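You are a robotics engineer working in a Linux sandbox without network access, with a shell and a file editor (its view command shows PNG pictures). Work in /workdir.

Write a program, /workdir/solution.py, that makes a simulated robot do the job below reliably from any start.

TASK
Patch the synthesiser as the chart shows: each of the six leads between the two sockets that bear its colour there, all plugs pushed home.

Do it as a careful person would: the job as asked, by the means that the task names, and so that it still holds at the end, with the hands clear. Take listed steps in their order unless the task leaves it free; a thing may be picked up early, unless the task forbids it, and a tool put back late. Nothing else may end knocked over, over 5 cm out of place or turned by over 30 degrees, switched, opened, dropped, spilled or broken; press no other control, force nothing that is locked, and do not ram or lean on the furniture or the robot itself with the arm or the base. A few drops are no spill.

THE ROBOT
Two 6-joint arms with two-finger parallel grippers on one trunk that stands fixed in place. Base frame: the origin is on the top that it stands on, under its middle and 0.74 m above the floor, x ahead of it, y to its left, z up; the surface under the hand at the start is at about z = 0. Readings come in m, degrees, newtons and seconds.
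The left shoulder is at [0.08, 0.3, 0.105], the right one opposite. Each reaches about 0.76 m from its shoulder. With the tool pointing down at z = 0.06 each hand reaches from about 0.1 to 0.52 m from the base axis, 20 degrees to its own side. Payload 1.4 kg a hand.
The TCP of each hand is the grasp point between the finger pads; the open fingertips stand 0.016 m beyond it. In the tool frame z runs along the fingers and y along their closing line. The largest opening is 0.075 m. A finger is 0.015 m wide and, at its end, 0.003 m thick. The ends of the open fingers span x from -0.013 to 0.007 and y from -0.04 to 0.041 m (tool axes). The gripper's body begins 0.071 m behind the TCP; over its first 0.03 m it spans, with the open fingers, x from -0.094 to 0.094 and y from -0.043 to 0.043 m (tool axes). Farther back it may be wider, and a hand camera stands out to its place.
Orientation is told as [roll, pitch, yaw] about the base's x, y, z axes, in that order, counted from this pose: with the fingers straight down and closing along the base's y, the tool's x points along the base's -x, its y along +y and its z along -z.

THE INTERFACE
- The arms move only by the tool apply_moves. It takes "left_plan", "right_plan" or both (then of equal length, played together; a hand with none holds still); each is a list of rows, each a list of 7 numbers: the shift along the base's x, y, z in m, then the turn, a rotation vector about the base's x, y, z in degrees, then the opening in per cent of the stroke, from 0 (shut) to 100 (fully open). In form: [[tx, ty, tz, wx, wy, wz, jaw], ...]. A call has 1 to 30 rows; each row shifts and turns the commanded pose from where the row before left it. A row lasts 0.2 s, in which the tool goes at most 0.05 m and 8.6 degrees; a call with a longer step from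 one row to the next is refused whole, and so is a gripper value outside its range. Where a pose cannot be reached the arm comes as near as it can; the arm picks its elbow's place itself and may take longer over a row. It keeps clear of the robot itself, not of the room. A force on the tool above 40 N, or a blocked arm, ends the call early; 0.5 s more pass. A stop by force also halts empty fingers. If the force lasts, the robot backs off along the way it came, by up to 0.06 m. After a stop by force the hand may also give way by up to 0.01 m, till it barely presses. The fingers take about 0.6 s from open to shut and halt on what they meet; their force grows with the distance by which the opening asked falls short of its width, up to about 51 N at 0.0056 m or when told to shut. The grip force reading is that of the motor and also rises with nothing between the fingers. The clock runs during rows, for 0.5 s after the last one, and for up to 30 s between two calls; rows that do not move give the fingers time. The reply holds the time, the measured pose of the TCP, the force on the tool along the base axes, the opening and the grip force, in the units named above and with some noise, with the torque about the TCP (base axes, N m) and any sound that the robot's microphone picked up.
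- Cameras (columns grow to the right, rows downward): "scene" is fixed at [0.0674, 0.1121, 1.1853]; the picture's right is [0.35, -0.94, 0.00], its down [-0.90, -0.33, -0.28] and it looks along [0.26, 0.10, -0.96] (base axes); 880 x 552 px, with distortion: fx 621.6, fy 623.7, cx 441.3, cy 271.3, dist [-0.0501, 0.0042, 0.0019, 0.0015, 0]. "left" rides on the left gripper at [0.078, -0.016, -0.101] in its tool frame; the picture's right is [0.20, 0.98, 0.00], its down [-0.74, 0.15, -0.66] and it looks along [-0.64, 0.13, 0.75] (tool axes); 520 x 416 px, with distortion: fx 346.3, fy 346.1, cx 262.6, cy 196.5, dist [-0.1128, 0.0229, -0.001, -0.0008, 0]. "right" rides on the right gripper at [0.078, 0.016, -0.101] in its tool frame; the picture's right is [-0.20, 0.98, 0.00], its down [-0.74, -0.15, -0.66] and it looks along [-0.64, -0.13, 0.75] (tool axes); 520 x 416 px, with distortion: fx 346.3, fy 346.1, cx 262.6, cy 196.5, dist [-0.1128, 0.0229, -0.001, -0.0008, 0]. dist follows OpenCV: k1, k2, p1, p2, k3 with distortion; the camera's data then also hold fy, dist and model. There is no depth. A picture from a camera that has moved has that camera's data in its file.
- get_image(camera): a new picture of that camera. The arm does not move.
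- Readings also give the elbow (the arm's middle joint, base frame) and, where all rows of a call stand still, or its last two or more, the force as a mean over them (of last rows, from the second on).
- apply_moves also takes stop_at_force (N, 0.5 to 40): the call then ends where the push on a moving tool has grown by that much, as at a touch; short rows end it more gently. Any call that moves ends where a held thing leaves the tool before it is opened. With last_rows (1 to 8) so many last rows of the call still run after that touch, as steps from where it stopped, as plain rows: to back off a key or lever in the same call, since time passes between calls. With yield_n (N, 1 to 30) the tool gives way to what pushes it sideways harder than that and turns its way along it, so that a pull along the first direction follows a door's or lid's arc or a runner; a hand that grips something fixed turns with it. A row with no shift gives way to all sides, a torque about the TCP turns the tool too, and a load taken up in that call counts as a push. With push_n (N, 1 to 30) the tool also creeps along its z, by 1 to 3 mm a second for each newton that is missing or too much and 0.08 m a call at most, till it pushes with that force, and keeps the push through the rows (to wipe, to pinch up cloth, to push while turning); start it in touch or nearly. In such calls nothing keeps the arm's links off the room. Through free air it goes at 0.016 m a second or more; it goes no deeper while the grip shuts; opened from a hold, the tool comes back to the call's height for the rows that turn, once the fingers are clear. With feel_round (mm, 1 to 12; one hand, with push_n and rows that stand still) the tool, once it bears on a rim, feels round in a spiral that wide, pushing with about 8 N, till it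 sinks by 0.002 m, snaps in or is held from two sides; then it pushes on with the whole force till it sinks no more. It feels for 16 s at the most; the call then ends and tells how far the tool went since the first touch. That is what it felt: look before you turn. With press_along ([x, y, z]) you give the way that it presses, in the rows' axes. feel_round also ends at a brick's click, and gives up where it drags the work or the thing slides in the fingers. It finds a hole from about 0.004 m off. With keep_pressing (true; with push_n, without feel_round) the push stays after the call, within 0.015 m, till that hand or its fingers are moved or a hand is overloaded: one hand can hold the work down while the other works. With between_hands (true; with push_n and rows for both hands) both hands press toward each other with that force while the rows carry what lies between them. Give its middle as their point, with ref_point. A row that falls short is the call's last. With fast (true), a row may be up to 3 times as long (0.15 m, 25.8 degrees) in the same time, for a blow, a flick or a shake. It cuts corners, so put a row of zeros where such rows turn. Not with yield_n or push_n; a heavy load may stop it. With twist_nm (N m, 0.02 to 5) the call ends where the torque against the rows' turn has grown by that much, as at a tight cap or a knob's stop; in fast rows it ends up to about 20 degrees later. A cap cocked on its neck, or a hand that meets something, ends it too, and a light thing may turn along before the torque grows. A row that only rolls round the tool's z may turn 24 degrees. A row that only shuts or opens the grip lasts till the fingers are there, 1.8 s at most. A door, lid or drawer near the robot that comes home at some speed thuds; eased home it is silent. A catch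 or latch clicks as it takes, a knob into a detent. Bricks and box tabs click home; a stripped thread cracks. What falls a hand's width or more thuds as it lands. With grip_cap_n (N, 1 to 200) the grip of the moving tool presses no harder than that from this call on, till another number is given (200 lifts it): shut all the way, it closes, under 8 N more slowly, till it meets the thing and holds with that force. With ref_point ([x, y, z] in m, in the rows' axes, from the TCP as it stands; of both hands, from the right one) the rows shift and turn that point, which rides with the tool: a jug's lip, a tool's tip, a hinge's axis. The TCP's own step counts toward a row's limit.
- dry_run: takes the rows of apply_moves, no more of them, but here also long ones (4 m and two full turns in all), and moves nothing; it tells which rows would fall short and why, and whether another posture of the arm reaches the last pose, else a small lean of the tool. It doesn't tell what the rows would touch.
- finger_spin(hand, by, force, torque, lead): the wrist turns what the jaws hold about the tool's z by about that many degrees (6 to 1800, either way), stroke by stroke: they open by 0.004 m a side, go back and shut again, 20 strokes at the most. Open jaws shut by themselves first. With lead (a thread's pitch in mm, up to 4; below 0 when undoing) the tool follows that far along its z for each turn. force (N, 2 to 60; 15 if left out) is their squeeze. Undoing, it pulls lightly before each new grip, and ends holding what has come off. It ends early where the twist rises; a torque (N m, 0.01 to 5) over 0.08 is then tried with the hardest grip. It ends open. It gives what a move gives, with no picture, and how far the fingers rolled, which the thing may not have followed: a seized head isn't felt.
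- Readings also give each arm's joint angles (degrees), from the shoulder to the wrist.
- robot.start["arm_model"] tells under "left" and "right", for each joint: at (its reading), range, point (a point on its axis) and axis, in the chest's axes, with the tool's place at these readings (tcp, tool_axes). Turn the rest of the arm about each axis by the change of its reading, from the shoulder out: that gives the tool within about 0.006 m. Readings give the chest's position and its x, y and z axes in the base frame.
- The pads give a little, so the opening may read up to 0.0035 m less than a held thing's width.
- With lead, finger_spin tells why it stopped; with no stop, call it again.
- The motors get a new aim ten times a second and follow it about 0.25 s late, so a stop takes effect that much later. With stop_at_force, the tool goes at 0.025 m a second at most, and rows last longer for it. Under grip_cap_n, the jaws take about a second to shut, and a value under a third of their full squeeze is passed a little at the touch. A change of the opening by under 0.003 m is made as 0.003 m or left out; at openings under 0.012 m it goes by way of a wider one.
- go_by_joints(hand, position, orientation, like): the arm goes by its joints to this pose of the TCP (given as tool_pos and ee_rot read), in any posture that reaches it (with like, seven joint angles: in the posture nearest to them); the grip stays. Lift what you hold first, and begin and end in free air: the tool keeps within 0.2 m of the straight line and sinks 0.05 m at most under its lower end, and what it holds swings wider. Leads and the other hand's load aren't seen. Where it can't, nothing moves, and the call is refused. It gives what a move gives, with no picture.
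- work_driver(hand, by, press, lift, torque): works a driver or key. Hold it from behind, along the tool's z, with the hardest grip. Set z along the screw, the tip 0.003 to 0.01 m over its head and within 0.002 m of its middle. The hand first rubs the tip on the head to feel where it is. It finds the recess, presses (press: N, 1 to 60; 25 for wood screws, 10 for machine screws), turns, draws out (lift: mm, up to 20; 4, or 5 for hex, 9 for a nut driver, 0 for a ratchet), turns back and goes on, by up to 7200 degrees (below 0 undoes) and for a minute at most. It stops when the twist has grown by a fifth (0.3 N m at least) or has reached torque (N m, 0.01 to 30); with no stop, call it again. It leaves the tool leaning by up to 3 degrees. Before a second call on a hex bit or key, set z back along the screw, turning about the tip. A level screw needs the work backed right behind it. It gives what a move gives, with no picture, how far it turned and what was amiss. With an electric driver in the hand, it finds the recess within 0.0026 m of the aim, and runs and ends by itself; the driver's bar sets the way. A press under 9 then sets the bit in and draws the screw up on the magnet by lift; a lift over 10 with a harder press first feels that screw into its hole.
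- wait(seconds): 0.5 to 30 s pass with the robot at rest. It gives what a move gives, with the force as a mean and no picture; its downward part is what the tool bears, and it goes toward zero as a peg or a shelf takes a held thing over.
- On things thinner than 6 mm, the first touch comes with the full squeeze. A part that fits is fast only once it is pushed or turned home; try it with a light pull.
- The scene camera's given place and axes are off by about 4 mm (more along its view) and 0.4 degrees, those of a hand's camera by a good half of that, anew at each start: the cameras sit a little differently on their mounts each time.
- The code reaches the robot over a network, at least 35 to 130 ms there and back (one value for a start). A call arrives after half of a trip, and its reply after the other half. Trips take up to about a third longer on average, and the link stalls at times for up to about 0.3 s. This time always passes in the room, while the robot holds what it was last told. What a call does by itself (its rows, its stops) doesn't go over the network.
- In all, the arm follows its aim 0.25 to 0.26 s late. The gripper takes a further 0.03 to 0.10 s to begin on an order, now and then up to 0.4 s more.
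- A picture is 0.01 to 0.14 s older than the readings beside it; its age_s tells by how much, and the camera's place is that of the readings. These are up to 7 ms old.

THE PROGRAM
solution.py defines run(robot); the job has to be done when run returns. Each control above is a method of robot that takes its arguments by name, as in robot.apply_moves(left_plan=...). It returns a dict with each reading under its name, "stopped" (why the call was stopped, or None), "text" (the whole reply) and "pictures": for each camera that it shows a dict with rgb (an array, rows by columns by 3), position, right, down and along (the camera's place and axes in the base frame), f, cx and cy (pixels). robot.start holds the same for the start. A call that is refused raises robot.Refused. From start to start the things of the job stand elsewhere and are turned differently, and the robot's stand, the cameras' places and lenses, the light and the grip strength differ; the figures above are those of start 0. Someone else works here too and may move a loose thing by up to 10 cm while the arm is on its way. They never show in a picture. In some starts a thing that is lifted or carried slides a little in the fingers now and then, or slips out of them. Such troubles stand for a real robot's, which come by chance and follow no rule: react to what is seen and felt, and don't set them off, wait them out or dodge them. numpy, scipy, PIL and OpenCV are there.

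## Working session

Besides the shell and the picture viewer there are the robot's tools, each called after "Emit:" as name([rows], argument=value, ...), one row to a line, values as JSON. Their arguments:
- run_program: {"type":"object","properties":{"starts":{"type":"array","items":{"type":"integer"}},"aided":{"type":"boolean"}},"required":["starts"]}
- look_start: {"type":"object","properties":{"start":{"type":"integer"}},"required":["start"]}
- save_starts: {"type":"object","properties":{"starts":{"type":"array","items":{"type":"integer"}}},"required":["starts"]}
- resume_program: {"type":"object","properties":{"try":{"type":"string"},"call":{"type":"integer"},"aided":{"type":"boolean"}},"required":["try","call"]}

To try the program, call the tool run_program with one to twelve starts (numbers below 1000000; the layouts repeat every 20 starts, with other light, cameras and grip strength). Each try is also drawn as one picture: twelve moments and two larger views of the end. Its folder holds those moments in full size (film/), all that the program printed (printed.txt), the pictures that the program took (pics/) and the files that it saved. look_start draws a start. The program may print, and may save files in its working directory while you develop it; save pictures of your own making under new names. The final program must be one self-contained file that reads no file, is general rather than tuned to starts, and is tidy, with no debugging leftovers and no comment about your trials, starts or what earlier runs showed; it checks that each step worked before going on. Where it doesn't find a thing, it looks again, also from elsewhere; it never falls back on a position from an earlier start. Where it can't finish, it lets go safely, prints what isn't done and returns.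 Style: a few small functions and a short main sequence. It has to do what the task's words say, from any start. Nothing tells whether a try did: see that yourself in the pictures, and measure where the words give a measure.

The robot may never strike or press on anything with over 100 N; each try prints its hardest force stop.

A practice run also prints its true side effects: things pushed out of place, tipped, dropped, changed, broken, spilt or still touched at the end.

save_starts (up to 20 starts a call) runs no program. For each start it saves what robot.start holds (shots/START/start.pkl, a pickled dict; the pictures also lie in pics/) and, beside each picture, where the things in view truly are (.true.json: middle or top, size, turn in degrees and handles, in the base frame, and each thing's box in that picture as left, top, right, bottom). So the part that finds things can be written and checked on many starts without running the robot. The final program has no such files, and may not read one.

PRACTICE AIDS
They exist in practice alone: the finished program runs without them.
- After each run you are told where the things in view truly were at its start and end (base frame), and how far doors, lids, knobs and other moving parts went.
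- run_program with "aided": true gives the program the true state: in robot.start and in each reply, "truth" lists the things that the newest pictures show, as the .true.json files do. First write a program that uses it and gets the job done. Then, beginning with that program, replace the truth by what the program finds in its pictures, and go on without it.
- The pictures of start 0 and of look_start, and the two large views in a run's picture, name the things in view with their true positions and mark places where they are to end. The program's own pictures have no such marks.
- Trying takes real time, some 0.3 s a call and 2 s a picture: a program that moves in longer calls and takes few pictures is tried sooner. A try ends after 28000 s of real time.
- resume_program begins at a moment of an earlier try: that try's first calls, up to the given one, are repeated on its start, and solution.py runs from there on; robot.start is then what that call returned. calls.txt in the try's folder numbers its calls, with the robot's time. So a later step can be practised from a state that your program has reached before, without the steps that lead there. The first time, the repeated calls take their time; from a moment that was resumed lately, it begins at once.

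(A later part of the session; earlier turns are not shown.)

```bash
cd /workdir && cat p2_see.py
```

```text
# The synthesiser, in its own axes: from the middle of the socket grid, x away from the robot.
COLUMNS, ROWS, COLUMN_PITCH, ROW_PITCH = 6, 3, 0.046, 0.036
SOCKETS = list(itertools.product(range(COLUMNS), range(ROWS)))
PANEL_Z, BOARD_Z = 0.061, 0.009
CASE = np.array([[-0.066, -0.15], [0.105, 0.15]])
BOARD = np.array([[-0.16, -0.375], [0.14, 0.375]])
KNOB_X, KNOB_TOP = 0.083, 0.014
MAP_CORNER, MAP_SIZE, MAP_PIXEL = np.array([-0.064, -0.136, 0]), (264, 544), 0.0005
# The chart behind it shows the panel a little enlarged.
CHART_FOOT, CHART_UP, CHART_MIDDLE, CHART_SCALE = np.array([0.19, 0, -PANEL_Z]), heading(0, -60), 0.148, 1.25
WOOD_HUE = 50
# A plug, from the middle of its body: rings of (place along it, half of a flat, corner radius).
PIN_TIP, BODY_HALF, PLUG_HALF = 0.026, 0.012, 0.006
PLUG_PARTS = [[(end * place, 0.0035, radius) for end in (1, -1)
               for place, radius in ((0.012, 0.0005), (0.0112, 0.0018), (0.0098, 0.0025))],
              [(-0.012, 0, 0.0042), (-0.024, 0, 0.0026)],
              [(-0.024, 0, 0.0018), (-0.030, 0, 0.0018)]]


def blur(image, sigma):
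    return cv2.GaussianBlur(image, (0, 0), sigma)


def ramp(x):
    return np.clip(0.5 + 0.5 * x, 0, 1)


def peaks(score, least, spacing):
    """Rows and columns of the local maxima."""
    return np.argwhere((score > least) & (score == cv2.dilate(score, np.ones((spacing, spacing)))))


def refined(score, row, column):
    """The place (column, row) of a maximum to a fraction of a pixel."""
    lines = score[row, column - 1:column + 2], score[row - 1:row + 2, column]
    return [at + (a - c) / (2 * (a - 2 * b + c) - 1e-9) for at, (a, b, c) in zip((column, row), lines)]


def crisp(rgb):
    """The picture with its grain smoothed and its blurred edges made steps again."""
    smooth, window = blur(rgb, 0.8), np.ones((5, 5))
    low, high = cv2.erode(smooth, window), cv2.dilate(smooth, window)
    share = ((smooth - low).sum(2) / ((high - low).sum(2) + 1e-3))[..., None]
    edge = (high - low).min(2, keepdims=True) > 20
    return np.where(edge, np.where(share < 0.5, low, high), smooth)


def tint(rgb):
    """Hue and saturation of white-balanced colours as complex numbers; shade leaves them alike."""
    r, g, b = np.moveaxis(rgb, -1, 0)
    return (r - g + 1j * (r + g - 2 * b) / 3 ** 0.5) / (r + g + b + 3)


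def hue_gap(a, b):
    return np.abs(np.angle(a * np.conj(b), deg=True))


class View:
    """An undistorted picture of a hand camera and where it was taken from."""

    def __init__(self, arm, camera):
        self.arm = arm
        self.K = np.array([[camera["f"], 0, camera["cx"]], [0, camera["fy"], camera["cy"]], [0, 0, 1]])
        self.size = camera["rgb"].shape[1::-1]
        maps = cv2.initUndistortRectifyMap(self.K, np.array(camera["dist"]), None, self.K, self.size, cv2.CV_32FC1)
        self.rgb = cv2.remap(camera["rgb"], *maps, cv2.INTER_CUBIC).astype(np.float32)
        R = camera_axes(camera) @ arm.mount[1].T
        self.read = camera["position"] - R @ arm.mount[0], R
        self.place, self.axes = arm.camera_pose(*arm.true_pose(self.read))
        self.open = self.beside_fingers(arm.width)
        self.masks, self.tints = {}, None

    def tool(self):
        offset, axes = self.arm.camera_pose(np.zeros(3), np.eye(3))
        R = self.axes @ axes.T
        return self.place - R @ offset, R

    def pixels(self, points):
        seen = (points - self.place) @ self.axes @ self.K.T
        return seen[..., :2] / np.maximum(seen[..., 2:], 1e-3)

    def at_height(self, pixel, z):
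        ray = self.axes @ np.linalg.solve(self.K, np.r_[pixel, 1])
        return self.place + ray * (z - self.place[2]) / min(ray[2], -1e-3)

    def scale(self, point):
        """Pixels per metre at this point."""
        return self.K[0, 0] / max((point - self.place) @ self.axes[:, 2], 1e-3)

    def fill(self, mask, points, value):
        outline = np.clip(self.pixels(points.reshape(-1, 3)), -5000, 5000).astype(np.int32)
        cv2.fillConvexPoly(mask, cv2.convexHull(outline), value)

    def beside_fingers(self, width):
        """1 where the gripper does not hide the room."""
        mask = np.ones(self.size[::-1], np.float32)
        p, R = self.tool()
        for finger in finger_points(width):
            for station in range(len(finger) - 1):
                self.fill(mask, p + finger[station:station + 2] @ R.T, 0)
        mask[int(0.79 * len(mask)):] = 0
        return cv2.erode(mask, np.ones((7, 7)))

    def shows(self, points):
        pixels = np.clip(self.pixels(points), 0, np.subtract(self.size, 1)).astype(int)
        inside = ((pixels > 8) & (pixels < np.subtract(self.size, 8))).all(-1)
        return inside & (self.open[pixels[..., 1], pixels[..., 0]] > 0)

    def flat(self, image, corner, across, down, size):
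        """`image` as it lies on a plane; `across` and `down` are the steps of one pixel there."""
        H = self.K @ self.axes.T @ np.column_stack([across, down, corner - self.place])
        return cv2.warpPerspective(image, H, size, flags=cv2.INTER_LINEAR | cv2.WARP_INVERSE_MAP)

    def colour(self, colour):
        """How surely each pixel has this lead's colour, from 0 to 1."""
        if self.tints is None:
            self.tints = tint(crisp(self.rgb) / self.arm.white.astype(np.float32))
        if colour not in self.masks:
            tints = self.tints
            woody = hue_gap(colour, np.exp(1j * np.radians(WOOD_HUE))) < 40
            least, hues = (0.7, 12) if woody else (0.5, 24)
            mask = ramp((abs(tints) / abs(colour) - least) / 0.15) * ramp((hues - hue_gap(tints, colour)) / 3)
            self.masks[colour] = blur((mask * (self.rgb.max(2) > 5)).astype(np.float32), 0.6)
        return self.masks[colour]


def socket_place(column, row):
    return np.array([((ROWS - 1) / 2 - row) * ROW_PITCH, ((COLUMNS - 1) / 2 - column) * COLUMN_PITCH, 0])


def socket_marks(view, around):
    """Points at panel height where the picture shows a dark hole in a ring."""
    radius = np.hypot(*np.mgrid[-15:16, -15:16]) * MAP_PIXEL
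    pattern = -0.9 / (1 + np.exp((radius - 0.0026) / 0.0003)) - 0.45 * np.exp(-((radius - 0.0055) / 0.0006) ** 2)
    corner, size = around - [0.17, 0.3, 0], (680, 1200)
    grey = view.flat(view.rgb.mean(2), corner, X * MAP_PIXEL, Y * MAP_PIXEL, size)
    score = cv2.matchTemplate(grey, pattern.astype(np.float32), cv2.TM_CCOEFF_NORMED)
    marks = [corner + np.r_[np.add(refined(score, row, column), 15), 0] * MAP_PIXEL
             for row, column in peaks(score[1:-1, 1:-1], 0.6, 15) + 1
             if grey[row:row + 31, column:column + 31].std() > 4]
    return np.array([mark for mark in marks if view.shows(mark)]).reshape(-1, 3)


def lattice(marks):
    """The largest set of marks that are neighbours as sockets are: {mark's index: (column, row)}."""
    best, pitch = {}, np.array([ROW_PITCH, COLUMN_PITCH])
    for seed in range(len(marks)):
        cells, queue = {seed: (0, 0)}, [seed]
        for i in queue:
            for across, down in ((1, 0), (-1, 0), (0, 1), (0, -1)):
                misses = np.linalg.norm((marks - marks[i])[:, :2] / pitch + [down, across], axis=1)
                j, cell = misses.argmin(), (cells[i][0] + across, cells[i][1] + down)
                if misses[j] < 0.3 and j not in cells and cell not in cells.values():
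                    cells[j] = cell
                    queue.append(j)
        best = max(best, cells, key=len)
    return best


def sight_grid(view, origin, whole):
    """The camera's pose in the synthesiser's axes from the socket grid, or None."""
    marks = socket_marks(view, origin)
    found = lattice(marks)
    if len(found) < 8:
        return None
    cells = np.array(list(found.values()))
    cells -= cells.min(0)
    spare = np.array([COLUMNS, ROWS]) - 1 - cells.max(0)
    if spare.min() < 0 or spare[1] > 1 or whole and spare.any():
        return None
    points, pixels = np.array([socket_place(*cell) for cell in cells]), view.pixels(marks[list(found)])
    guess = cv2.Rodrigues(view.axes.T)[0], (view.axes.T @ (origin - view.place)).reshape(3, 1)
    _, spin, offset = cv2.solvePnP(points, pixels, view.K, None, *guess, True)
    if np.std(cv2.projectPoints(points, spin, offset, view.K, None)[0][:, 0] - pixels) > 0.25:
        return None
    axes = cv2.Rodrigues(spin)[0].T
    place = -axes @ offset.ravel()

    def doubt(shift):
        """Sockets that would be in sight but were not found, and the way from the arm's own belief."""
        unfound = np.array([socket_place(*cell) - shift for cell in SOCKETS]) - place
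        return (view.shows(unfound @ axes @ view.axes.T + view.place).sum()
                + (distance(origin + place + shift, view.place) / 0.02) ** 2)

    shifts = [socket_place(*cell) - socket_place(0, 0) for cell in np.ndindex(*spare + 1)]
    return place + min(shifts, key=doubt), axes


class Synth:
    """Where the synthesiser stands, how its panel looks and which plugs are in it."""

    def __init__(self, origin):
        self.origin, self.axes = origin, np.eye(3)
        self.sightings = []              # (view, the camera's pose in the synthesiser's axes)
        self.colours = []
        self.plugged = {}                # socket: colour

    def point(self, local):
        return self.origin + local @ self.axes.T

    def local(self, points):
        return (points - self.origin) @ self.axes

    def socket(self, socket):
        return self.point(socket_place(*socket))

    def outside(self, points, box):
        """How far points lie outside a rectangle on the table; below zero inside it."""
        xy = self.local(points)[..., :2]
        return np.maximum(box[0] - xy, xy - box[1]).max(-1)

    def ground(self, points):
        """The height of what lies under these points."""
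        return np.where(self.outside(points, CASE) < 0, PANEL_Z, BOARD_Z * (self.outside(points, BOARD) < 0))

    def calibrate(self, arms):
        """Fit the synthesiser's pose and the arms' errors to all sightings of the grid."""
        usual = np.tile([2, 1, 1, 3, 1.5, 4, 0.2, 0.2, 0.2, 0.0015, 0.0015, 0.002], len(arms))
        usual, ahead = np.r_[1, 1, 0.3, 1, 30, usual], 0.135 * Z

        def adopt(x):
            x = x * usual
            self.origin, self.axes = np.r_[x[:2], PANEL_Z], turn(x[2:5])
            for arm, errors in zip(arms, x[5:].reshape(-1, 12)):
                arm.errors = errors

        def misfit(x):
            adopt(x)
            misses = [x]
            for view, (place, axes) in self.sightings:
                p, R = view.arm.camera_pose(*view.arm.true_pose(view.read))
                misses += [(self.point(place + axes @ ahead) - p - R @ ahead) / 0.0007,
                           turn_vector(self.axes @ axes @ R.T) / 0.2]
            return np.concatenate(misses)

        start = np.concatenate([self.origin[:2], turn_vector(self.axes)] + [arm.errors for arm in arms])
        adopt(least_squares(misfit, start / usual, loss="soft_l1", f_scale=3, max_nfev=8).x)
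        for view, (place, axes) in self.sightings:
            view.place, view.axes = self.point(place), self.axes @ axes

    def on_panel(self, view, image):
        return view.flat(image, self.point(MAP_CORNER), *self.axes.T[:2] * MAP_PIXEL, MAP_SIZE)

    def print_on_panel(self, view):
        """The panel's lettering from above, free of light and shade, and where it is in sight."""
        grey = self.on_panel(view, view.rgb.mean(2))
        paper = blur(cv2.dilate(grey, np.ones((15, 15))), 5)
        return grey / (paper + 1), cv2.erode(self.on_panel(view, view.open), np.ones((5, 5))) > 0.99

    def learn_panel(self, arms):
        """Make a map of the empty panel and take each camera's white from it."""
        prints = [self.print_on_panel(view) for view, _ in self.sightings]
        weights = [seen * view.scale(self.origin) ** 4 for (_, seen), (view, _) in zip(prints, self.sightings)]
        total = sum(weights) + 1
        self.map = ((sum(w * image for w, (image, _) in zip(weights, prints)) + 1) / total).astype(np.float32)
        for arm in arms:
            white = np.median(np.concatenate([self.on_panel(view, view.rgb)[seen] for (_, seen), (view, _)
                                              in zip(prints, self.sightings) if view.arm is arm]), axis=0)
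            arm.white = white / white.mean()

    def locate(self, view):
        """Put the view's pose right by the lettering between the cables; False if too little shows."""
        image, seen = self.print_on_panel(view)
        for colour in self.colours:
            seen &= self.on_panel(view, view.colour(colour)) < 0.3
        half, reach, points, matches = 14, 12, [], []
        for row, column in itertools.product(*(range(half, n - half, half) for n in image.shape)):
            patch = np.s_[row - half:row + half + 1, column - half:column + half + 1]
            top, left = max(row - half - reach, 0), max(column - half - reach, 0)
            if not seen[patch].all() or image[patch].std() < 0.07:
                continue
            region = self.map[top:row + half + reach + 1, left:column + half + reach + 1]
            score = cv2.matchTemplate(region, image[patch], cv2.TM_CCOEFF_NORMED)
            i, j = np.unravel_index(score.argmax(), score.shape)
            if score[i, j] > 0.75 and 0 < i < score.shape[0] - 1 and 0 < j < score.shape[1] - 1:
                points.append([*np.add(refined(score, i, j), [left + half, top + half]), 0])
                matches.append([column, row, 0])
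        if len(points) < 8:
            return False
        points, matches = (self.point(MAP_CORNER + np.array(a) * MAP_PIXEL) for a in (points, matches))
        pixels, place, axes = view.pixels(matches), view.place, view.axes

        def misfit(x):
            view.place, view.axes = place + x[:3] * 0.002, turn(x[3:] * 0.4) @ axes
            return np.r_[x, (view.pixels(points) - pixels).ravel() / 0.5]

        rough = least_squares(misfit, np.zeros(6), loss="soft_l1").x
        misses = misfit(least_squares(misfit, rough, loss="cauchy").x)[6:].reshape(-1, 2)
        if (np.linalg.norm(misses, axis=1) < 2).sum() >= max(8, len(points) / 2):
            return True
        view.place, view.axes = place, axes
        return False


def chart_tints(view, synth):
    """{socket: its tint on the chart}, for the sockets that this view shows clearly."""
    pixel, size = 0.001, (460, 300)
    across, down = -synth.axes[:, 1] * pixel, -synth.axes @ CHART_UP * pixel
    corner = synth.point(CHART_FOOT + CHART_UP * CHART_MIDDLE) - across * size[0] / 2 - down * size[1] / 2
    image = blur(view.flat(view.rgb, corner, across, down, size), 1.5) / view.arm.white
    seen = cv2.erode(view.flat(view.open, corner, across, down, size), np.ones((7, 7))) > 0.99
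    tints, grey = tint(image), image.mean(2)
    strong, dark = blur(np.minimum(abs(tints), 0.3) * seen, 2), seen * (1 - grey / (blur(grey, 12) + 1))
    grid = np.array([socket_place(*socket) for socket in SOCKETS])
    knobs = grid[::ROWS] * Y + KNOB_X * X

    def spots(points, scale, *shift):
        columns, rows = (np.divide(size, 2) + shift - points[:, 1::-1] * scale / pixel).astype(int).T
        return rows, columns

    layouts = itertools.product(CHART_SCALE * np.arange(0.94, 1.07, 0.02), range(-40, 41, 2), range(-30, 31, 2))
    best = max(layouts, key=lambda a: strong[spots(grid, *a)].sum() + dark[spots(knobs, *a)].sum())
    at = spots(grid, *best)
    if (dark[spots(knobs, *best)] > 0.2).sum() < 3 or (strong[at] > 0.15).sum() < 7:
        return {}
    return {socket: complex(value) for socket, value, clear in zip(SOCKETS, tints[at], seen[at]) if clear}


def pair_up(tints):
    """{colour: its two sockets}, or None unless the tints tell six leads."""
    marked, leads = {socket: value for socket, value in tints.items() if abs(value) > 0.15}, {}
    for value in marked.values():
        alike = [other for other in marked if hue_gap(marked[other], value) < 9]
        if len(alike) != 2:
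            return None
        leads[(marked[alike[0]] + marked[alike[1]]) / 2] = alike
    return leads if len(leads) == 6 else None


def ring(place, half, radius):
    angles = np.radians(np.arange(15, 360, 30))
    circle = np.column_stack([np.cos(angles), np.sin(angles)])
    return np.column_stack([np.sign(circle) * half + circle * radius, np.full(len(angles), place)])


PLUG_SHAPE = [np.concatenate([ring(*r) for r in part]) for part in PLUG_PARTS]


class Plug:
    """A plug's pose: the middle of its body, and axes with z toward the pin and y across a flat."""

    def __init__(self, middle, axis, flat=None):
        flat = np.cross(Z, axis) if flat is None else flat
        self.middle, self.axes = np.asarray(middle, float), frame(axis, np.cross(flat, axis))
        self.axis = self.axes[:, 2]
        self.tip = self.middle + PIN_TIP * self.axis

    def moved(self, shift, swing=0.0, dip=0.0):
        return Plug(self.middle + shift, heading(bearing(self.axis) + swing, dip - np.degrees(np.arcsin(self.axis[2]))))

    def carried(self, p, R):
        """This plug, given in tool axes, with the tool at this pose."""
        return Plug(p + R @ self.middle, R @ self.axis, R[:, 1])

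    def angle(self):
        """The angle from the fingers to this plug, given in tool axes; above 0 toward the camera."""
        return np.degrees(np.arctan2(self.axis[0], self.axis[2]))

    def parts(self):
        return [self.middle + part @ self.axes.T for part in PLUG_SHAPE]

    def depth(self, view, pixels):
        """How many pixels deep these pixels lie inside the plug's outline."""
        depths = []
        for part in self.parts():
            hull = cv2.convexHull(view.pixels(part).astype(np.float32))[:, 0]
            edges = np.roll(hull, -1, axis=0) - hull
            inward = edges[:, ::-1] * [-1, 1] / (np.linalg.norm(edges, axis=1, keepdims=True) + 1e-9)
            depths.append((inward @ pixels.T - (inward * hull).sum(1, keepdims=True)).min(0))
        return np.max(depths, axis=0)


class Patch:
    """The pixels of one view round a plug, to hold its outline against."""

    def __init__(self, view, colour, colours, middle, size=0.036, held=False):
        self.view, self.scale = view, view.scale(middle)
        centre, radius = view.pixels(middle), size * self.scale
        stride = 1 + int(radius / 60)
        low = np.clip(centre - radius, 0, view.size).astype(int)
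        high = np.clip(centre + radius, 0, view.size).astype(int)
        rows, columns = np.mgrid[low[1]:high[1]:stride, low[0]:high[0]:stride].reshape(2, -1)
        mine = view.colour(colour)[rows, columns]
        others = sum(view.colour(other)[rows, columns] for other in colours if other != colour)
        use = (mine > 0.5) | ((view.open[rows, columns] > 0) | held) & (others < 0.5)
        self.pixels, self.mine = np.column_stack([columns, rows])[use].astype(float), mine[use]
        self.full_area = 0.28 * (radius / stride) ** 2

    def misfit(self, plug, softness=1.5):
        return (ramp(plug.depth(self.view, self.pixels) / softness) - self.mine) / self.full_area ** 0.5

    def match(self, plug):
        """1 where the colour fills the outline and ends there, 0 or less where it doesn't."""
        depth = plug.depth(self.view, self.pixels)
        inside, border = depth > 0.5, (depth < -1) & (depth > -1 - 0.003 * self.scale)
        if inside.sum() < 0.3 * self.full_area or not border.any():
            return 0.0
        return self.mine[inside].mean() - self.mine[border].mean()


def fit_plug(patches, plug_at, count, beliefs=lambda plug: []):
    """The plug, out of those that `plug_at` gives for `count` numbers near 0, that fits best."""
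    def misfit(x, softness):
        plug = plug_at(x)
        return np.concatenate([x * 0.005, beliefs(plug)] + [patch.misfit(plug, softness) for patch in patches])

    x = np.zeros(count)
    for softness in (4, 1.5):
        x = least_squares(lambda y: misfit(y - 10, softness), x + 10, diff_step=0.01, max_nfev=10, ftol=1e-4).x - 10
    return plug_at(x)


def fit_loose_plug(views, colour, synth, guess):
    """A lying plug's pose from one or more views, and how well the worst of them bears it out."""
    patches = [Patch(view, colour, synth.colours, guess.middle) for view in views]

    def rests(plug):
        above = min(plug.tip[2] - 0.002, *np.concatenate(plug.parts())[:, 2]) - synth.ground(plug.middle)
        return [above * (3 if len(views) > 1 else 50),
                plug.axis[2] * (1 if plug.axis[2] > 0 else 0.02 if len(views) > 1 else 0.2)]

    starts = [Plug(guess.middle, heading(bearing(guess.axis), dip)) for dip in (3, 30)[:len(views)]]
    fits = [fit_plug(patches, lambda x: start.moved(x[:3] * 0.002, 5 * x[3], 5 * x[4]), 5, rests) for start in starts]
    plug = min(fits, key=lambda fit: sum(np.square(patch.misfit(fit)).sum() for patch in patches))
    return plug, min(patch.match(plug) for patch in patches)


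def refit_close(view, colour, synth, guess):
    """A loose plug's pose put right in the directions that a close view can tell."""
    patch = Patch(view, colour, synth.colours, guess.middle)
    across = frame(guess.middle - view.place, view.axes[:, 0])[:, :2]
    starts = [guess.moved(across @ step * 0.004) for step in itertools.product(range(-2, 3), repeat=2)]
    start = min(starts, key=lambda plug: np.square(patch.misfit(plug, 4)).sum())
    plug = fit_plug([patch], lambda x: start.moved(across @ x[:2] * 0.002, 5 * x[2]), 3)
    return plug, patch.match(plug)


def loose_plugs(view, colour, synth):
    """The plugs of this colour that lie in sight and are in no socket."""
    mask = (view.colour(colour) > 0.5).astype(np.uint8)
    thickness = blur(cv2.distanceTransform(mask, cv2.DIST_L2, cv2.DIST_MASK_PRECISE), 1.5)
    standing = [view.pixels(synth.socket(s) + Z * h) for s, c in synth.plugged.items() if c == colour
                for h in (0.005, 0.015, 0.025)]
    found = []
    for row, column in sorted(peaks(thickness, 1.2, 7), key=lambda at: -thickness[tuple(at)])[:25]:
        pixel = np.array([column, row], float)
        for level in (PANEL_Z, BOARD_Z, 0):
            middle = view.at_height(pixel, level + PLUG_HALF)
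            if synth.ground(middle) >= level:
                break
        size = view.scale(middle) * PLUG_HALF
        behind = synth.local(middle) - CHART_FOOT
        if (not 0.45 < thickness[row, column] / size < 1.5 or distance(middle, view.place) > 0.65
                or behind[0] > 0 and abs(behind[1]) < 0.24
                or any(distance(pixel, spot) < 1.3 * size for spot in standing)
                or any(distance(middle, plug.middle) < 0.012 for plug in found)):
            continue
        patch = Patch(view, colour, synth.colours, middle)
        guesses = sorted((Plug(middle, heading(angle)) for angle in range(0, 360, 20)),
                         key=lambda plug: np.square(patch.misfit(plug)).sum())
        if patch.match(guesses[0]) < 0.3:
            continue
        turned = next(guess for guess in guesses if guess.axis @ guesses[0].axis < -0.7)
        plug, match = min((fit_loose_plug([view], colour, synth, guess) for guess in (guesses[0], turned)),
                          key=lambda fit: np.square(patch.misfit(fit[0])).sum())
        if match > 0.6 and all(distance(plug.middle, other.middle) > 0.009 for other in found):
            found.append(plug)
    return found


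def in_fingers(angle, middle=(0, 0, 0)):
    return Plug(middle, turn(Y * angle) @ Z, Y)


def held_plug(view, colour, synth, guess, on_panel=False):
    """The plug in the fingers, in tool axes, by its front edge. It shows its distance only `on_panel`."""
    p, R = view.tool()
    start = guess.carried(p, R)
    across = frame(start.middle - view.place, view.axes[:, 0])[:, :2]
    patch = Patch(view, colour, synth.colours, p - 0.014 * across[:, 1], 0.014, held=True)

    def plug_at(x):
        shift = across @ x * 0.002
        if on_panel:
            tip, eye = synth.local(start.tip + shift)[2], synth.local(view.place)[2]
            shift += (start.tip + shift - view.place) * tip / (eye - tip)
        return Plug(start.middle + shift, start.axis, R[:, 1])

    first = min(np.outer(range(-5, 6), (0, 1)), key=lambda x: np.square(patch.misfit(plug_at(x), 4)).sum())
    plug = fit_plug([patch], lambda x: plug_at(first + x), 2)
    return Plug((plug.middle - p) @ R, guess.axis, Y), patch.match(plug)


def pin_angle(view, held):
    """The held plug's angle to the fingers, from how much of its pin shows beyond its body."""
    p, R = view.tool()
    plug = held.carried(p, R)
    along = unit(view.pixels(plug.tip) - view.pixels(plug.middle))
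    scale = view.scale(plug.tip) * 0.001

    def showing(plug):
        front = (view.pixels(plug.parts()[0]) @ along).max()
        return front, view.pixels(plug.tip - 0.0017 * plug.axis) @ along + 1.7 * scale - front

    start = view.pixels(plug.middle + 0.018 * plug.axis)
    start += along * (showing(plug)[0] - start @ along)
    lengths, sides = np.arange(0, 20, 0.25) * scale, np.arange(-5, 5.1, 0.5) * scale
    grid = (start + lengths[:, None, None] * along + sides[:, None] * along[::-1] * [-1, 1]).astype(np.float32)
    strip = cv2.remap(blur(view.rgb.mean(2), 0.7), grid, None, cv2.INTER_LINEAR)
    left, right = strip[:, 1:4].mean(1, keepdims=True), strip[:, -4:-1].mean(1, keepdims=True)
    contrast = np.abs(strip - (left + right) / 2)[:, 7:-7].mean(1) - np.abs(left - right)[:, 0] / 2
    clutter = np.abs(strip - np.median(strip, axis=1, keepdims=True))[:, 3:-3].mean(1)
    end = max(range(10, len(lengths) - 14), key=lambda i: contrast[i - 10:i].mean() - 2 * clutter[i + 3:i + 14].mean())
    strength = contrast[end - 10:end].mean()
    DBG.update(strip=strip,contrast=contrast,length=0,least=strength,cl=clutter[end + 3:end + 14].mean())
    if strength < 0.05 * strip.mean() + 2 * clutter[end + 3:end + 14].mean():
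        return None
    length = lengths[end - 4 + np.argmax(contrast[end - 4:] < 0.35 * strength)]
    DBG.update(length=length/scale)
    angles = np.arange(-20, 51, 5)
    return np.interp(length, [showing(in_fingers(angle, held.middle).carried(p, R))[1] for angle in angles], angles)
DBG={}
```

```bash
cd /workdir && cat p3_plan.py && cat dev.py && cat only.py && cat off.py tools.py v.py sum.py
```

```text
# Plans. A plug is best pushed home at UPRIGHT to the fingers; pressed to a wall it stops at WALL_SLANT.
UPRIGHT, WALL_SLANT = 20, 26
OPEN, HOVER, TETHER = 0.026, 0.04, 0.25
TOUCH, PUSH, PULL, STIFFNESS = 14, 19, -10, 750          # newtons, and the arm's newtons per metre
ROCKING = np.interp(range(30), (1, 3, 8, 15, 24, 29), (0, 5, -7.5, 10, -12.5, 0))
WORK_ANGLES = (20, 30, 40, 50, 55, 60, 65, 70, 75, -10, -20, -30, -40, -45, -50, -55, -60)
CARRY_ANGLES = (60, 75, 90, 105, 120, 135, -45, -60, -75, -90, -105, -120)
WALL_SPOTS = ([(np.array([x, side * CASE[1, 1], 0]), side * Y) for x in (-0.04, 0, 0.04) for side in (1, -1)]
              + [(np.array([CASE[0, 0], y, 0]), -X) for y in (-0.092, -0.046, 0, 0.046, 0.092)])


def fixtures(synth):
    """Points on the case, its knobs and plugs, the chart and the pole between the arms."""
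    top = np.array([[x, y, 0] for x in np.linspace(*CASE[:, 0], 18) for y in np.linspace(*CASE[:, 1], 31)])
    rim = top[(top[:, :2] == CASE[:, None]).any((0, 2))]
    knobs = [ring(KNOB_TOP, 0, 0.012) + socket_place(column, 0) * Y + KNOB_X * X for column in range(COLUMNS)]
    plugs = [ring(z, 0, radius) + socket_place(*socket) for socket in synth.plugged
             for z, radius in ((0.012, 0.007), (0.024, 0.007), (0.04, 0.003))]
    chart = [CHART_FOOT + CHART_UP * up + Y * y for up in np.arange(0, 0.3, 0.03) for y in np.arange(-0.22, 0.23, 0.04)]
    pole = [ring(z, 0, 0.06) for z in np.arange(0.01, 0.4, 0.04)]
    return np.concatenate([synth.point(np.concatenate([rim, rim - 0.025 * Z, *knobs, *plugs, chart])), *pole])


def clearance(synth, things, p, R, opening):
    """How far the gripper stays off these points and, but for its fingertips, off the ground."""
    x, y, z = ((things - p) @ R).T
    back, front, thickness = (np.interp(-z, -FINGER[:, 0, 2], a) for a in (*FINGER[:, :, 0].T, FINGER[:, 0, 1]))
    solids = ([back - x, x - front, abs(y) - opening / 2 - thickness, z - 0.004, -0.085 - z],
              [-0.094 - x, x - 0.02, abs(y) - 0.043, z + 0.068, -0.2 - z],
              [-x, x - 0.1, abs(y) - 0.04, z + 0.1, -0.15 - z])
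    outline = p + np.concatenate([BODY, finger_points(opening)[:, 1:].reshape(-1, 3)]) @ R.T
    return min(*(np.max(sides, axis=0).min() for sides in solids), (outline[:, 2] - synth.ground(outline)).min())


def risk(arm, synth, things, poses, opening):
    """0 for poses well in reach and clear of things, more near the limits, infinite beyond them."""
    slack = min(arm.slack(*pose) for pose in poses)
    gap = min(clearance(synth, things, *pose, opening) for pose in poses) if slack > 2 else 0
    if gap < 0.002:
        return np.inf
    return max(0, 1 - slack / 8) + 2 * max(0, 1 - gap / 0.012)


def grip_axes(axis, angle, lean=0):
    """The tool's axes for a grip from above at this angle to a plug."""
    down = turn(axis * lean) @ unit(axis * axis[2] - Z)
    return frame(axis * np.cos(np.radians(angle)) + down * abs(np.sin(np.radians(angle))), np.sign(angle) * axis)


def grips(arm, synth, things, plug, angles):
    """The ways to take this plug as (cost, angle, lean), best first."""
    found = []
    for angle, lean in itertools.product(angles, (0, -12, 12, -24, 24)):
        R = grip_axes(plug.axis, angle, lean)
        poses = [(plug.middle - R[:, 2] * back, R) for back in (0, HOVER)]
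        effort = (angle - UPRIGHT if angle > 0 else 30 - angle) / 40 if angles is WORK_ANGLES else abs(abs(angle) - 90) / 60
        found.append((risk(arm, synth, things, poses, OPEN) + effort + (lean / 20) ** 2, angle, lean))
    return sorted(grip for grip in found if grip[0] < np.inf)


def pivot_path(synth, angle, spot, normal, slant, lean):
    """Poses that press the pin on a wall and roll the hand round the plug; the wrist gives way by the third item."""
    side, down = np.sign(angle - UPRIGHT), turn(normal * lean) @ -Z
    reach, drop = 0.031 * np.sin(np.radians(slant)), 0.033 - 0.031 * np.cos(np.radians(slant))
    first, last = slant - side * angle, WALL_SLANT - side * UPRIGHT
    steps = [(reach + 0.015, drop, 0, 0), (reach - 0.012, drop, 0, 0.012), (-0.008, 0.006, 0, 0.015)]
    steps += [(-0.012, 0.006 - 0.005 * share, share, 0.018) for share in (0.25, 0.5, 0.75, 1)]
    path = []
    for out, under, share, give in steps:
        tilt = np.radians(first + (last - first) * share)
        R = frame(down * np.cos(tilt) - normal * np.sin(tilt), -side * normal)
        path.append((synth.point(spot + normal * out + down * under), synth.axes @ R, synth.axes @ normal * give))
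    return path


def detour(arm, spot, anchor):
    """The cost of carrying a plug to this spot when the lead's other end is at `anchor`, or is loose."""
    tied = 0 if anchor is None else distance(spot[:2], anchor[:2])
    return np.inf if tied > TETHER else 3 * tied + 4 * distance(spot[:2], arm.true_pose()[0][:2])


def best_pivot(arm, synth, angle, anchor):
    """The best path to a wall and that wall's normal."""
    things, plans = fixtures(synth), []
    things = things[things[:, 2] > PANEL_Z + 0.005]
    for (spot, normal), slant, lean in itertools.product(WALL_SPOTS, (40, 48, 56), (0, -12, 12, -24, 24)):
        way, path = detour(arm, synth.point(spot), anchor), pivot_path(synth, angle, spot, normal, slant, lean)
        if way < np.inf and all(arm.slack(p, R) > 2 for p, R, _ in path):
            cost = risk(arm, synth, things, [(p + give, R) for p, R, give in path[::2]], 2 * PLUG_HALF)
            plans.append((cost + way + (lean / 24) ** 2 + (slant - 40) / 30, path, synth.axes @ normal))
    cost, path, normal = min(plans, key=lambda plan: plan[0], default=(np.inf, None, None))
    if cost == np.inf:
        raise Trouble("no wall is in reach to stand the plug up")
    return [(p, R) for p, R, _ in path], normal


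def showing_poses(arm, synth, held, anchor):
    """Poses that put the front wall behind the pin, best first."""
    things, plans = fixtures(synth), []
    for y in (-0.115, -0.07, -0.025, 0.11):
        tip = synth.point(np.array([CASE[0, 0] - 0.02, y, -0.012]))
        options = []
        for swing in range(-45, 46, 15):
            R = synth.axes @ frame(-Z, turn(Z * swing) @ -X) @ turn(-Y * UPRIGHT)
            pose = tip - R @ held.tip, R
            options.append((risk(arm, synth, things, [pose], 2 * PLUG_HALF) + (swing / 45) ** 2, pose))
        cost, pose = min(options, key=lambda option: option[0])
        plans.append((cost + detour(arm, tip, anchor), pose))
    return [pose for cost, pose in sorted(plans, key=lambda plan: plan[0]) if cost < np.inf]


def push_axes(arm, synth, held, socket):
    """The tool's axes that hold the plug square over this socket, with room to push and rock it."""
    things, target, plans = fixtures(synth), synth.socket(socket), []
    for swing in range(-90, 91, 15):
        R = frame(-synth.axes[:, 2], turn(Z * swing) @ -arm.outward(target)) @ turn(-Y * held.angle())
        poses = [(target + Z * z - R @ held.tip, R) for z in (-0.014, 0.015)]
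        room = min(arm.slack(target - Z * (PUSH / STIFFNESS + 0.01) - tilted @ held.tip, tilted)
                   for tilted in (R @ turn(Y * tilt) for tilt in (-6, 6)))
        plans.append((risk(arm, synth, things, poses, 0.022) + max(0, 1 - room / 2) + (swing / 60) ** 2, R))
    cost, R = min(plans, key=lambda plan: plan[0])
    if cost == np.inf:
        raise Trouble("the socket is out of reach with the plug held so")
    return R


def laying_places(arm, synth):
    """Poses in front of and beside the synthesiser where this arm takes a plug well, with their costs."""
    things, places = fixtures(synth), []
    for x, y, angle in itertools.product((-0.14, -0.11), (-0.24, -0.19, -0.14, -0.07, 0.07, 0.2), range(0, 360, 30)):
        middle = synth.point(np.array([x, y, 0])) * [1, 1, 0] + Z * (BOARD_Z + PLUG_HALF)
        costs = []
        for swing in (0, -20, 20):
            R = grip_axes(heading(angle + swing), 65 if (heading(angle) @ arm.outward(middle)) < 0.3 else -50)
            costs.append(risk(arm, synth, things, [(middle - R[:, 2] * back, R) for back in (0, HOVER)], OPEN))
        if costs[0] < np.inf:
            places.append((np.mean(np.minimum(costs, 4)), Plug(middle, heading(angle))))
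    return places


def best_ferry(arms, synth, things, plug, anchor):
    """How to move a plug to where the first arm takes it well: (cost, arm, angle, lean, pose to let go at)."""
    plans, places = [], laying_places(arms[0], synth)
    for arm in arms:
        for cost, angle, lean in grips(arm, synth, things, plug, CARRY_ANGLES)[:8]:
            for place_cost, place in places:
                if anchor is not None and distance(anchor, place.middle) > TETHER:
                    continue
                R = grip_axes(place.axis, angle)
                total = (cost + place_cost + 4 * distance(plug.middle, place.middle) + 0.6 * distance(plug.axis, place.axis)
                         + risk(arm, synth, things, [(place.middle + Z * z, R) for z in (0, HOVER)], OPEN))
                plans.append((total, arm, angle, lean, (place.middle, R)))
    return min(plans, key=lambda plan: plan[0], default=(np.inf,))


# ---- development hooks (never part of the final file)
import pickle as _pk, time as _tm, sys as _sys, traceback as _tb
np.set_printoptions(precision=4,suppress=True,linewidth=200)
FORCE={}; LOG=[]; EV=[]; JOB=[]; CALLS=[0]; T0=_tm.time(); SIMT=[0]
def cname(c):
    h=np.angle(c,deg=True)%360
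    return min({'red':28,'orange':54,'yellow':79,'green':170,'blue':245,'purple':305}.items(),key=lambda kv:abs(kv[1]-h))[0]
def ev(*a): EV.append(f"{SIMT[0]:.0f}/{_tm.time()-T0:.0f} c{CALLS[0]} v{len(LOG)-1} "+' '.join(str(x) for x in a))
class _Robot:
    def __init__(s,r): s.r=r; s.start=r.start; s.Refused=r.Refused
    def __getattr__(s,n):
        f=getattr(s.r,n)
        def g(**k):
            if _tm.time()-T0>MAXT[0]: raise Abort()
            CALLS[0]+=1; r=f(**k); SIMT[0]=r.get('time',SIMT[0]); s.last=r
            if n=='apply_moves':
                FORCE.update({a:r[a+'_ft_force'] for a in ('left','right')})
                x=[l for l in r['text'].split('\n') if not l.startswith(('left_','right_','chest','time')) and 'allow a turn' not in l and l.strip()]
                if x or r['stopped']: ev('  !',r['stopped'],str(x)[:200])
            return r
        return g
def _devlook(self):
    r=self.robot.get_image(camera=self.name); pic=r['pictures'][self.name]
    v=View(self,pic); v.truth=r.get('truth'); v.n=len(LOG)
    f=_sys._getframe(1); tag=f.f_code.co_name+'<'+f.f_back.f_code.co_name
    s=JOB[0].synth
    LOG.append(dict(cam=self.name,pic={**pic,'rgb':cv2.imencode('.png',pic['rgb'])[1]},width=self.width,errors=self.errors.copy(),white=self.white.copy(),truth=v.truth,tag=tag,mount=self.mount,foot=self.foot,plugged=dict(s.plugged),call=CALLS[0],force=FORCE.get(self.name)))
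    return v
Arm.look=_devlook
def _mm(v): return (np.asarray(v)*1000).round(1)
def _pl(p): return f"{_mm(p.middle).round()} h{bearing(p.axis):.0f} d{-np.degrees(np.arcsin(p.axis[2])):.0f}"
def _wrap(name,fmt,obj=None):
    f=getattr(obj,name) if obj else globals()[name]
    def g(*a,**k):
        r=f(*a,**k); t=fmt(r,*a,**k)
        if t: ev(name,t)
        return r
    if obj: setattr(obj,name,g)
    else: globals()[name]=g
def _held(r,view,colour,synth,guess,on_panel=False):
    LOG[view.n].update(colour=colour,guess=(guess.middle,guess.angle()),held=(r[0].middle,r[0].angle()),on_panel=on_panel,pose=(view.place,view.axes),located=getattr(view,'located',None))
    P_,R_=view.tool(); p=r[0].carried(P_,R_); loc=synth.local(p.tip); so=min(SOCKETS,key=lambda s:distance(socket_place(*s),loc))
    tr=[t for t in view.truth or [] if t['name']==cname(colour)+' plug']
    tr=min(tr,key=lambda t:distance(t['centre'],p.middle)) if tr else None
    return (f"T{tr['tilt']}/{tr['yaw']:.0f}/z{tr['centre'][2]*1000:.0f} lean{np.degrees(np.arctan2(-R_[2,0],-R_[2,2])):.0f} " if tr else '')+f"{cname(colour)} {_mm(r[0].middle)} a{r[0].angle():.0f} m{r[1]:.2f}"+(f" tip{so}{_mm(loc-socket_place(*so))} tilt{np.degrees(np.arccos(-p.axis@synth.axes[:,2])):.0f}{'' if view.located else ' NOLOC'} F{LOG[view.n]['force'][2]}"+(' PANEL' if on_panel else '') if hasattr(view,'located') else '')
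_wrap('held_plug',_held)
_wrap('pin_angle',lambda r,*a:f"{r if r is None else round(r)} s{DBG['least']:.0f} c{DBG['cl']:.1f}")
_wrap('locate',lambda r,s,v:setattr(v,'located',r),Synth)
_wrap('loose_plugs',lambda r,v,c,s:r and cname(c)+' '+'; '.join(map(_pl,r)))
_wrap('fit_loose_plug',lambda r,vs,c,s,g:len(vs)>1 and _pl(r[0])+f' m{r[1]:.2f}')
_wrap('refit_close',lambda r,*a:_pl(r[0])+f' m{r[1]:.2f}')
_wrap('pair_up',lambda r,*a:str(r and {cname(c):s for c,s in r.items()}))
_wrap('best_pivot',lambda r,arm,s,*a:f"{_mm(s.local(r[0][-1][0])).round()} n{r[1].round()}")
_wrap('best_ferry',lambda r,*a:f"{r[0]:.1f}"+(f" {r[1].name} a{r[2]} l{r[3]} to {_mm(r[4][0]).round()}" if len(r)>1 else ''))
_wrap('pivot',lambda r,s,a,an:f'w{s.left.width}',Patcher)
_wrap('take',lambda r,s,arm,c,p,a,l:f"{arm.name} a{a} l{l} w{arm.width}",Patcher)
_wrap('plug_in',lambda r,s,c,so:f"===== {cname(c)} {so} {r} real {_tm.time()-T0:.0f}",Patcher)
_rock=Patcher.press
def _r(s,held,load,tilts,done=snapped):
    out=[]; a=s.left; z0=held.carried(*a.true_pose()).tip[2]-s.synth.origin[2]
    def d(t):
        r=done(t); out.append(f"{(held.carried(*a.true_pose()).tip[2]-s.synth.origin[2])*1000:.1f}/{FORCE['left'][2]:.0f}"); return r
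    r=_rock(s,held,load,tilts,d); ev('rock',load,f'{z0*1000:.1f}:',' '.join(out),r); return r
Patcher.press=_r
STATE={}; MAXT=[1500]; MAXTROUBLE=[4]
def snap(**kw):
    j=JOB[0]
    STATE[CALLS[0]]=_pk.dumps(dict(arms=[{k:v for k,v in a.__dict__.items() if k!='robot'} for a in j.arms],synth={k:v for k,v in j.synth.__dict__.items() if k not in('sightings','map')},job={k:v for k,v in j.__dict__.items() if k not in('left','right','arms','synth')},**kw))
def restore(robot,run,call):
    import glob
    D=_pk.load(open(sorted(glob.glob(f'/workdir/runs/{run}*'))[-1]+'/state.pkl','rb')); S=_pk.loads(D['state'][call])
    j=Patcher.__new__(Patcher); JOB.append(j); j.left,j.right=j.arms=Arm.__new__(Arm),Arm.__new__(Arm)
    for a,d in zip(j.arms,S['arms']): a.__dict__.update(d); a.robot=robot
    j.synth=Synth(None); j.synth.__dict__.update(S['synth']); j.synth.map=D['map']; j.__dict__.update(S['job']); CALLS[0]=call
    return j,S
_take=Patcher.take
def _t(s,arm,c,*a):
    h=_take(s,arm,c,*a); arm.send([np.zeros(6)]) if 0 else 0; snap(colour=c,angle=h); return h
Patcher.take=_t
_plug=Patcher.plug_in
def _p(s,c,so):
    snap(colour=c,socket=so); ev('----- start',cname(c),so); return _plug(s,c,so)
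Patcher.plug_in=_p
_init=Patcher.__init__
def _i(s,r): _init(s,r); JOB.append(s)
Patcher.__init__=_i
_print=print
def print(*a):
    ev('PRINT',*a); _print(f'[{SIMT[0]:.0f}s v{len(LOG)-1}]',*a); MAXTROUBLE[0]-=1
    if MAXTROUBLE[0]==0: raise Abort()
class Abort(BaseException): pass
_run=run
def run(robot):
    try: _run(_Robot(robot))
    except Abort: _print('ABORT')
    except Exception: _print(_tb.format_exc()[-500:])
    finally:
        j=JOB[0]; s=j.synth
        _pk.dump(dict(log=LOG,origin=s.origin,axes=s.axes,map=getattr(s,'map',None),colours=s.colours,errors={a.name:a.errors for a in j.arms},white={a.name:a.white for a in j.arms}),open('log.pkl','wb'))
        _pk.dump(dict(state=STATE,map=getattr(s,'map',None)),open('state.pkl','wb'))
        open('ev.txt','w').write('\n'.join(EV)+'\n')
        _print('plugged',len(s.plugged),'views',len(LOG),'calls',CALLS[0],'real',round(_tm.time()-T0))
def _run(robot):
    job = Patcher(robot)
    job.survey(job.left, 7)
    job.synth.learn_panel(job.arms[:1])
    leads = job.chart()
    for colour, sockets in sorted(leads.items(), key=lambda lead: -np.sum(lead[1], axis=0)[0]):
        if cname(colour) not in ONLY: continue
        job.last_seen[colour]=job.synth.point(np.array([-0.08,-0.22 if cname(colour)=='orange' else 0.27,-PANEL_Z]))
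        for socket in sorted(sockets, key=lambda socket: distance(job.synth.socket(socket), job.last_seen[colour])):
            job.plug_in(colour, socket)
    job.rest(job.left)
import time,sys
exec(open('/workdir/p1_arm.py').read()); exec(open('/workdir/p2_see.py').read())
import tools as T
np.set_printoptions(precision=4,suppress=True,linewidth=200)
def mkview(e,D=None):
    a=Arm.__new__(Arm); a.name=e['cam']; a.foot=e['foot']; a.mount=e['mount']; a.width=e['width']
    a.errors=D['errors'][a.name] if D else e['errors']; a.white=D['white'][a.name] if D else e['white']
    v=View(a,e['pic']); v.truth=e['truth']; return v
def mksynth(D):
    s=Synth(D['origin']); s.axes=D['axes']; s.map=D['map']; s.colours=list(D.get('colours',[])); return s
def cname(c):
    h=np.angle(c,deg=True)%360
    return min({'red':25,'orange':52,'yellow':78,'green':170,'blue':245,'purple':305}.items(),key=lambda kv:abs(kv[1]-h))[0]
def draw(view,plugs,im=None,f=1):
    im=np.clip(255*(np.clip(view.rgb,0,255)/255)**0.7,0,255).astype(np.uint8) if im is None else im
    if f!=1: im=T.small(im,f)
    for p in plugs:
        for part in p.parts():
            h=cv2.convexHull((((view.pixels(part)+0.5)*f-0.5)*16).astype(np.int32)); cv2.polylines(im,[h],True,(255,255,255),1,cv2.LINE_AA,4)
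        cv2.circle(im,tuple(((view.pixels(p.tip)+0.5)*f-0.5).astype(int).tolist()),2,(255,0,255),-1)
    return im
COL={n:complex(m*np.exp(1j*np.radians(h))) for n,h,m in (('red',32,.47),('orange',56,.43),('yellow',80,.39),('green',165,.32),('blue',-108,.38),('purple',-62,.27))}
import pickle, json, numpy as np, cv2
def load(s): return pickle.load(open(f'/workdir/shots/{s}/start.pkl','rb'))
def save(name, rgb): cv2.imwrite(f'/workdir/tmp/{name}.png', np.ascontiguousarray(rgb[...,::-1]))
def grid(ims, cols):
    h=max(i.shape[0] for i in ims); w=max(i.shape[1] for i in ims)
    rows=(len(ims)+cols-1)//cols
    out=np.zeros((rows*h,cols*w,3),np.uint8)
    for k,i in enumerate(ims):
        if i.ndim==2: i=np.dstack([i]*3)
        out[k//cols*h:k//cols*h+i.shape[0], k%cols*w:k%cols*w+i.shape[1]]=i
    return out
def rd(path): return cv2.imread(path)[...,::-1].copy()
def sheet(paths, cols, name, scale=1.0):
    ims=[]
    for p in paths:
        im=rd(p)
        if scale!=1: im=cv2.resize(im,None,fx=scale,fy=scale,interpolation=cv2.INTER_AREA if scale<1 else cv2.INTER_CUBIC)
        cv2.putText(im,p.split('/')[-1][:-4],(4,16),0,0.55,(255,0,0),2); ims.append(im)
    save(name,grid(ims,cols))
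import glob
def runlog(n,k=-1): return pickle.load(open(sorted(glob.glob(f'/workdir/runs/{n}*'))[k]+'/log.pkl','rb'))
def Kmat(c): return np.array([[c['f'],0,c['cx']],[0,c.get('fy',c['f']),c['cy']],[0,0,1]])
def proj(c,P):
    R=np.array([c['right'],c['down'],c['along']]); P=np.array(P,float); sh=P.shape
    return cv2.projectPoints((P.reshape(-1,3)-c['position'])@R.T,np.zeros(3),np.zeros(3),Kmat(c),np.array(c.get('dist',np.zeros(5)),float))[0].reshape(sh[:-1]+(2,))
def plane(c,o,u,v,ur,vr,res):
    U,V=np.meshgrid(np.arange(*ur,res),np.arange(*vr,res))
    m=proj(c,o+U[...,None]*u+V[...,None]*v).astype(np.float32)
    return cv2.remap(c['rgb'],m[...,0],m[...,1],cv2.INTER_CUBIC)
def devlog(n,k=-1):
    D=pickle.load(open(sorted(glob.glob(f'/workdir/runs/{n}*'))[k]+'/log.pkl','rb'))
    for e in D['log']: e['pic']['rgb']=cv2.imdecode(e['pic']['rgb'],1)
    return D
def label(im,t):
    im=np.ascontiguousarray(np.clip(im,0,255).astype(np.uint8)); cv2.putText(im,str(t),(4,18),0,0.6,(255,0,0),2); return im
def small(im,f): return cv2.resize(im,None,fx=f,fy=f,interpolation=cv2.INTER_AREA if f<1 else cv2.INTER_CUBIC)
import sys
from off import *
# v.py run idx,idx,a-b cols scale [crop x0,y0,x1,y1]
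D=T.devlog(*[int(a) if i else a for i,a in enumerate(sys.argv[1].split(":"))]); idx=[]
for w in sys.argv[2].split(','):
    a=w.split('-'); idx+=range(int(a[0]),int(a[-1])+1)
ims=[]; f=float(sys.argv[4])
for i in idx:
    e=D['log'][i]; v=mkview(e); ps=[]
    if 'held' in e:
        v.place,v.axes=e['pose']; ps=[in_fingers(e['held'][1],e['held'][0]).carried(*v.tool())]
    im=draw(v,ps if f>1 else [],f=f)
    if len(sys.argv)>5:
        c=[int(int(x)*f) for x in sys.argv[5].split(',')]; im=im[c[1]:c[3],c[0]:c[2]]
    ims.append(T.label(im,i))
T.save('s',T.grid(ims,int(sys.argv[3])))
import sys,glob,re
for d in sorted(glob.glob(f'/workdir/runs/{sys.argv[1]}*')):
    print('##',d.split('/')[-1]); line=''; last=None
    try: L=open(d+'/ev.txt').read().split('\n')
    except Exception: continue
    for l in L:
        w=l.split()
        if len(w)<4: continue
        k=w[3]; r=re.sub(r'\[\s+','[',' '.join(w[4:])).replace('. ',' ').replace('.]',']')
        if k=='-----': line=f"{w[1]} {r[6:]}:"
        elif k=='loose_plugs': last=w[2]
        elif k=='refit_close': line+=f" {w[2]}{r}"
        elif k=='take': line+=f" {r[0].upper()}{r.split(' ',1)[1].replace('w0.0','w').replace(' ','')}"
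        elif k=='best_ferry': line+=f" F{w[4]}"
        elif k=='best_pivot': line+=' P'
        elif k=='pivot' and float(w[4][1:])>0.0115: line+=w[4]
        elif k=='pin_angle': line+=f" a{w[4]}"
        elif k=='held_plug':
            if 'PANEL' in r:
                m=re.search(r'\[([^\]]*)\]',r).group(1).split(); t=re.search(r'T(\d+)/\S+ lean(-?\d+)',r)
                line+=f" |({float(m[0]):.0f},{float(m[2]):.0f})"+(f"T{t.group(1)}" if t else '')
            elif 'tip' in r: line+='.' if 'NOLOC' not in r else '?'
        elif k=='rock':
            n=len(w)-7
            if w[4]=='14': line+=f"{w[6].split('/')[0]}" if n else 'X'
            else: line+=f" {'push' if float(w[4])>0 else 'pull'}{n}{'' if w[-1]=='True' else '!'}"
        elif k=='!' and 'snap' not in r: line+=' <'+r.replace("None ['heard: ",'').replace("']",'')[:50]+'>'
        elif k=='PRINT': print(line,'\n    !!',w[1],w[2],r.split(': ',1)[-1]); line='   '
        elif k=='plug_in': print(line,'=>',w[-3],w[0]); line=''
    if line.strip(): print(line)
```

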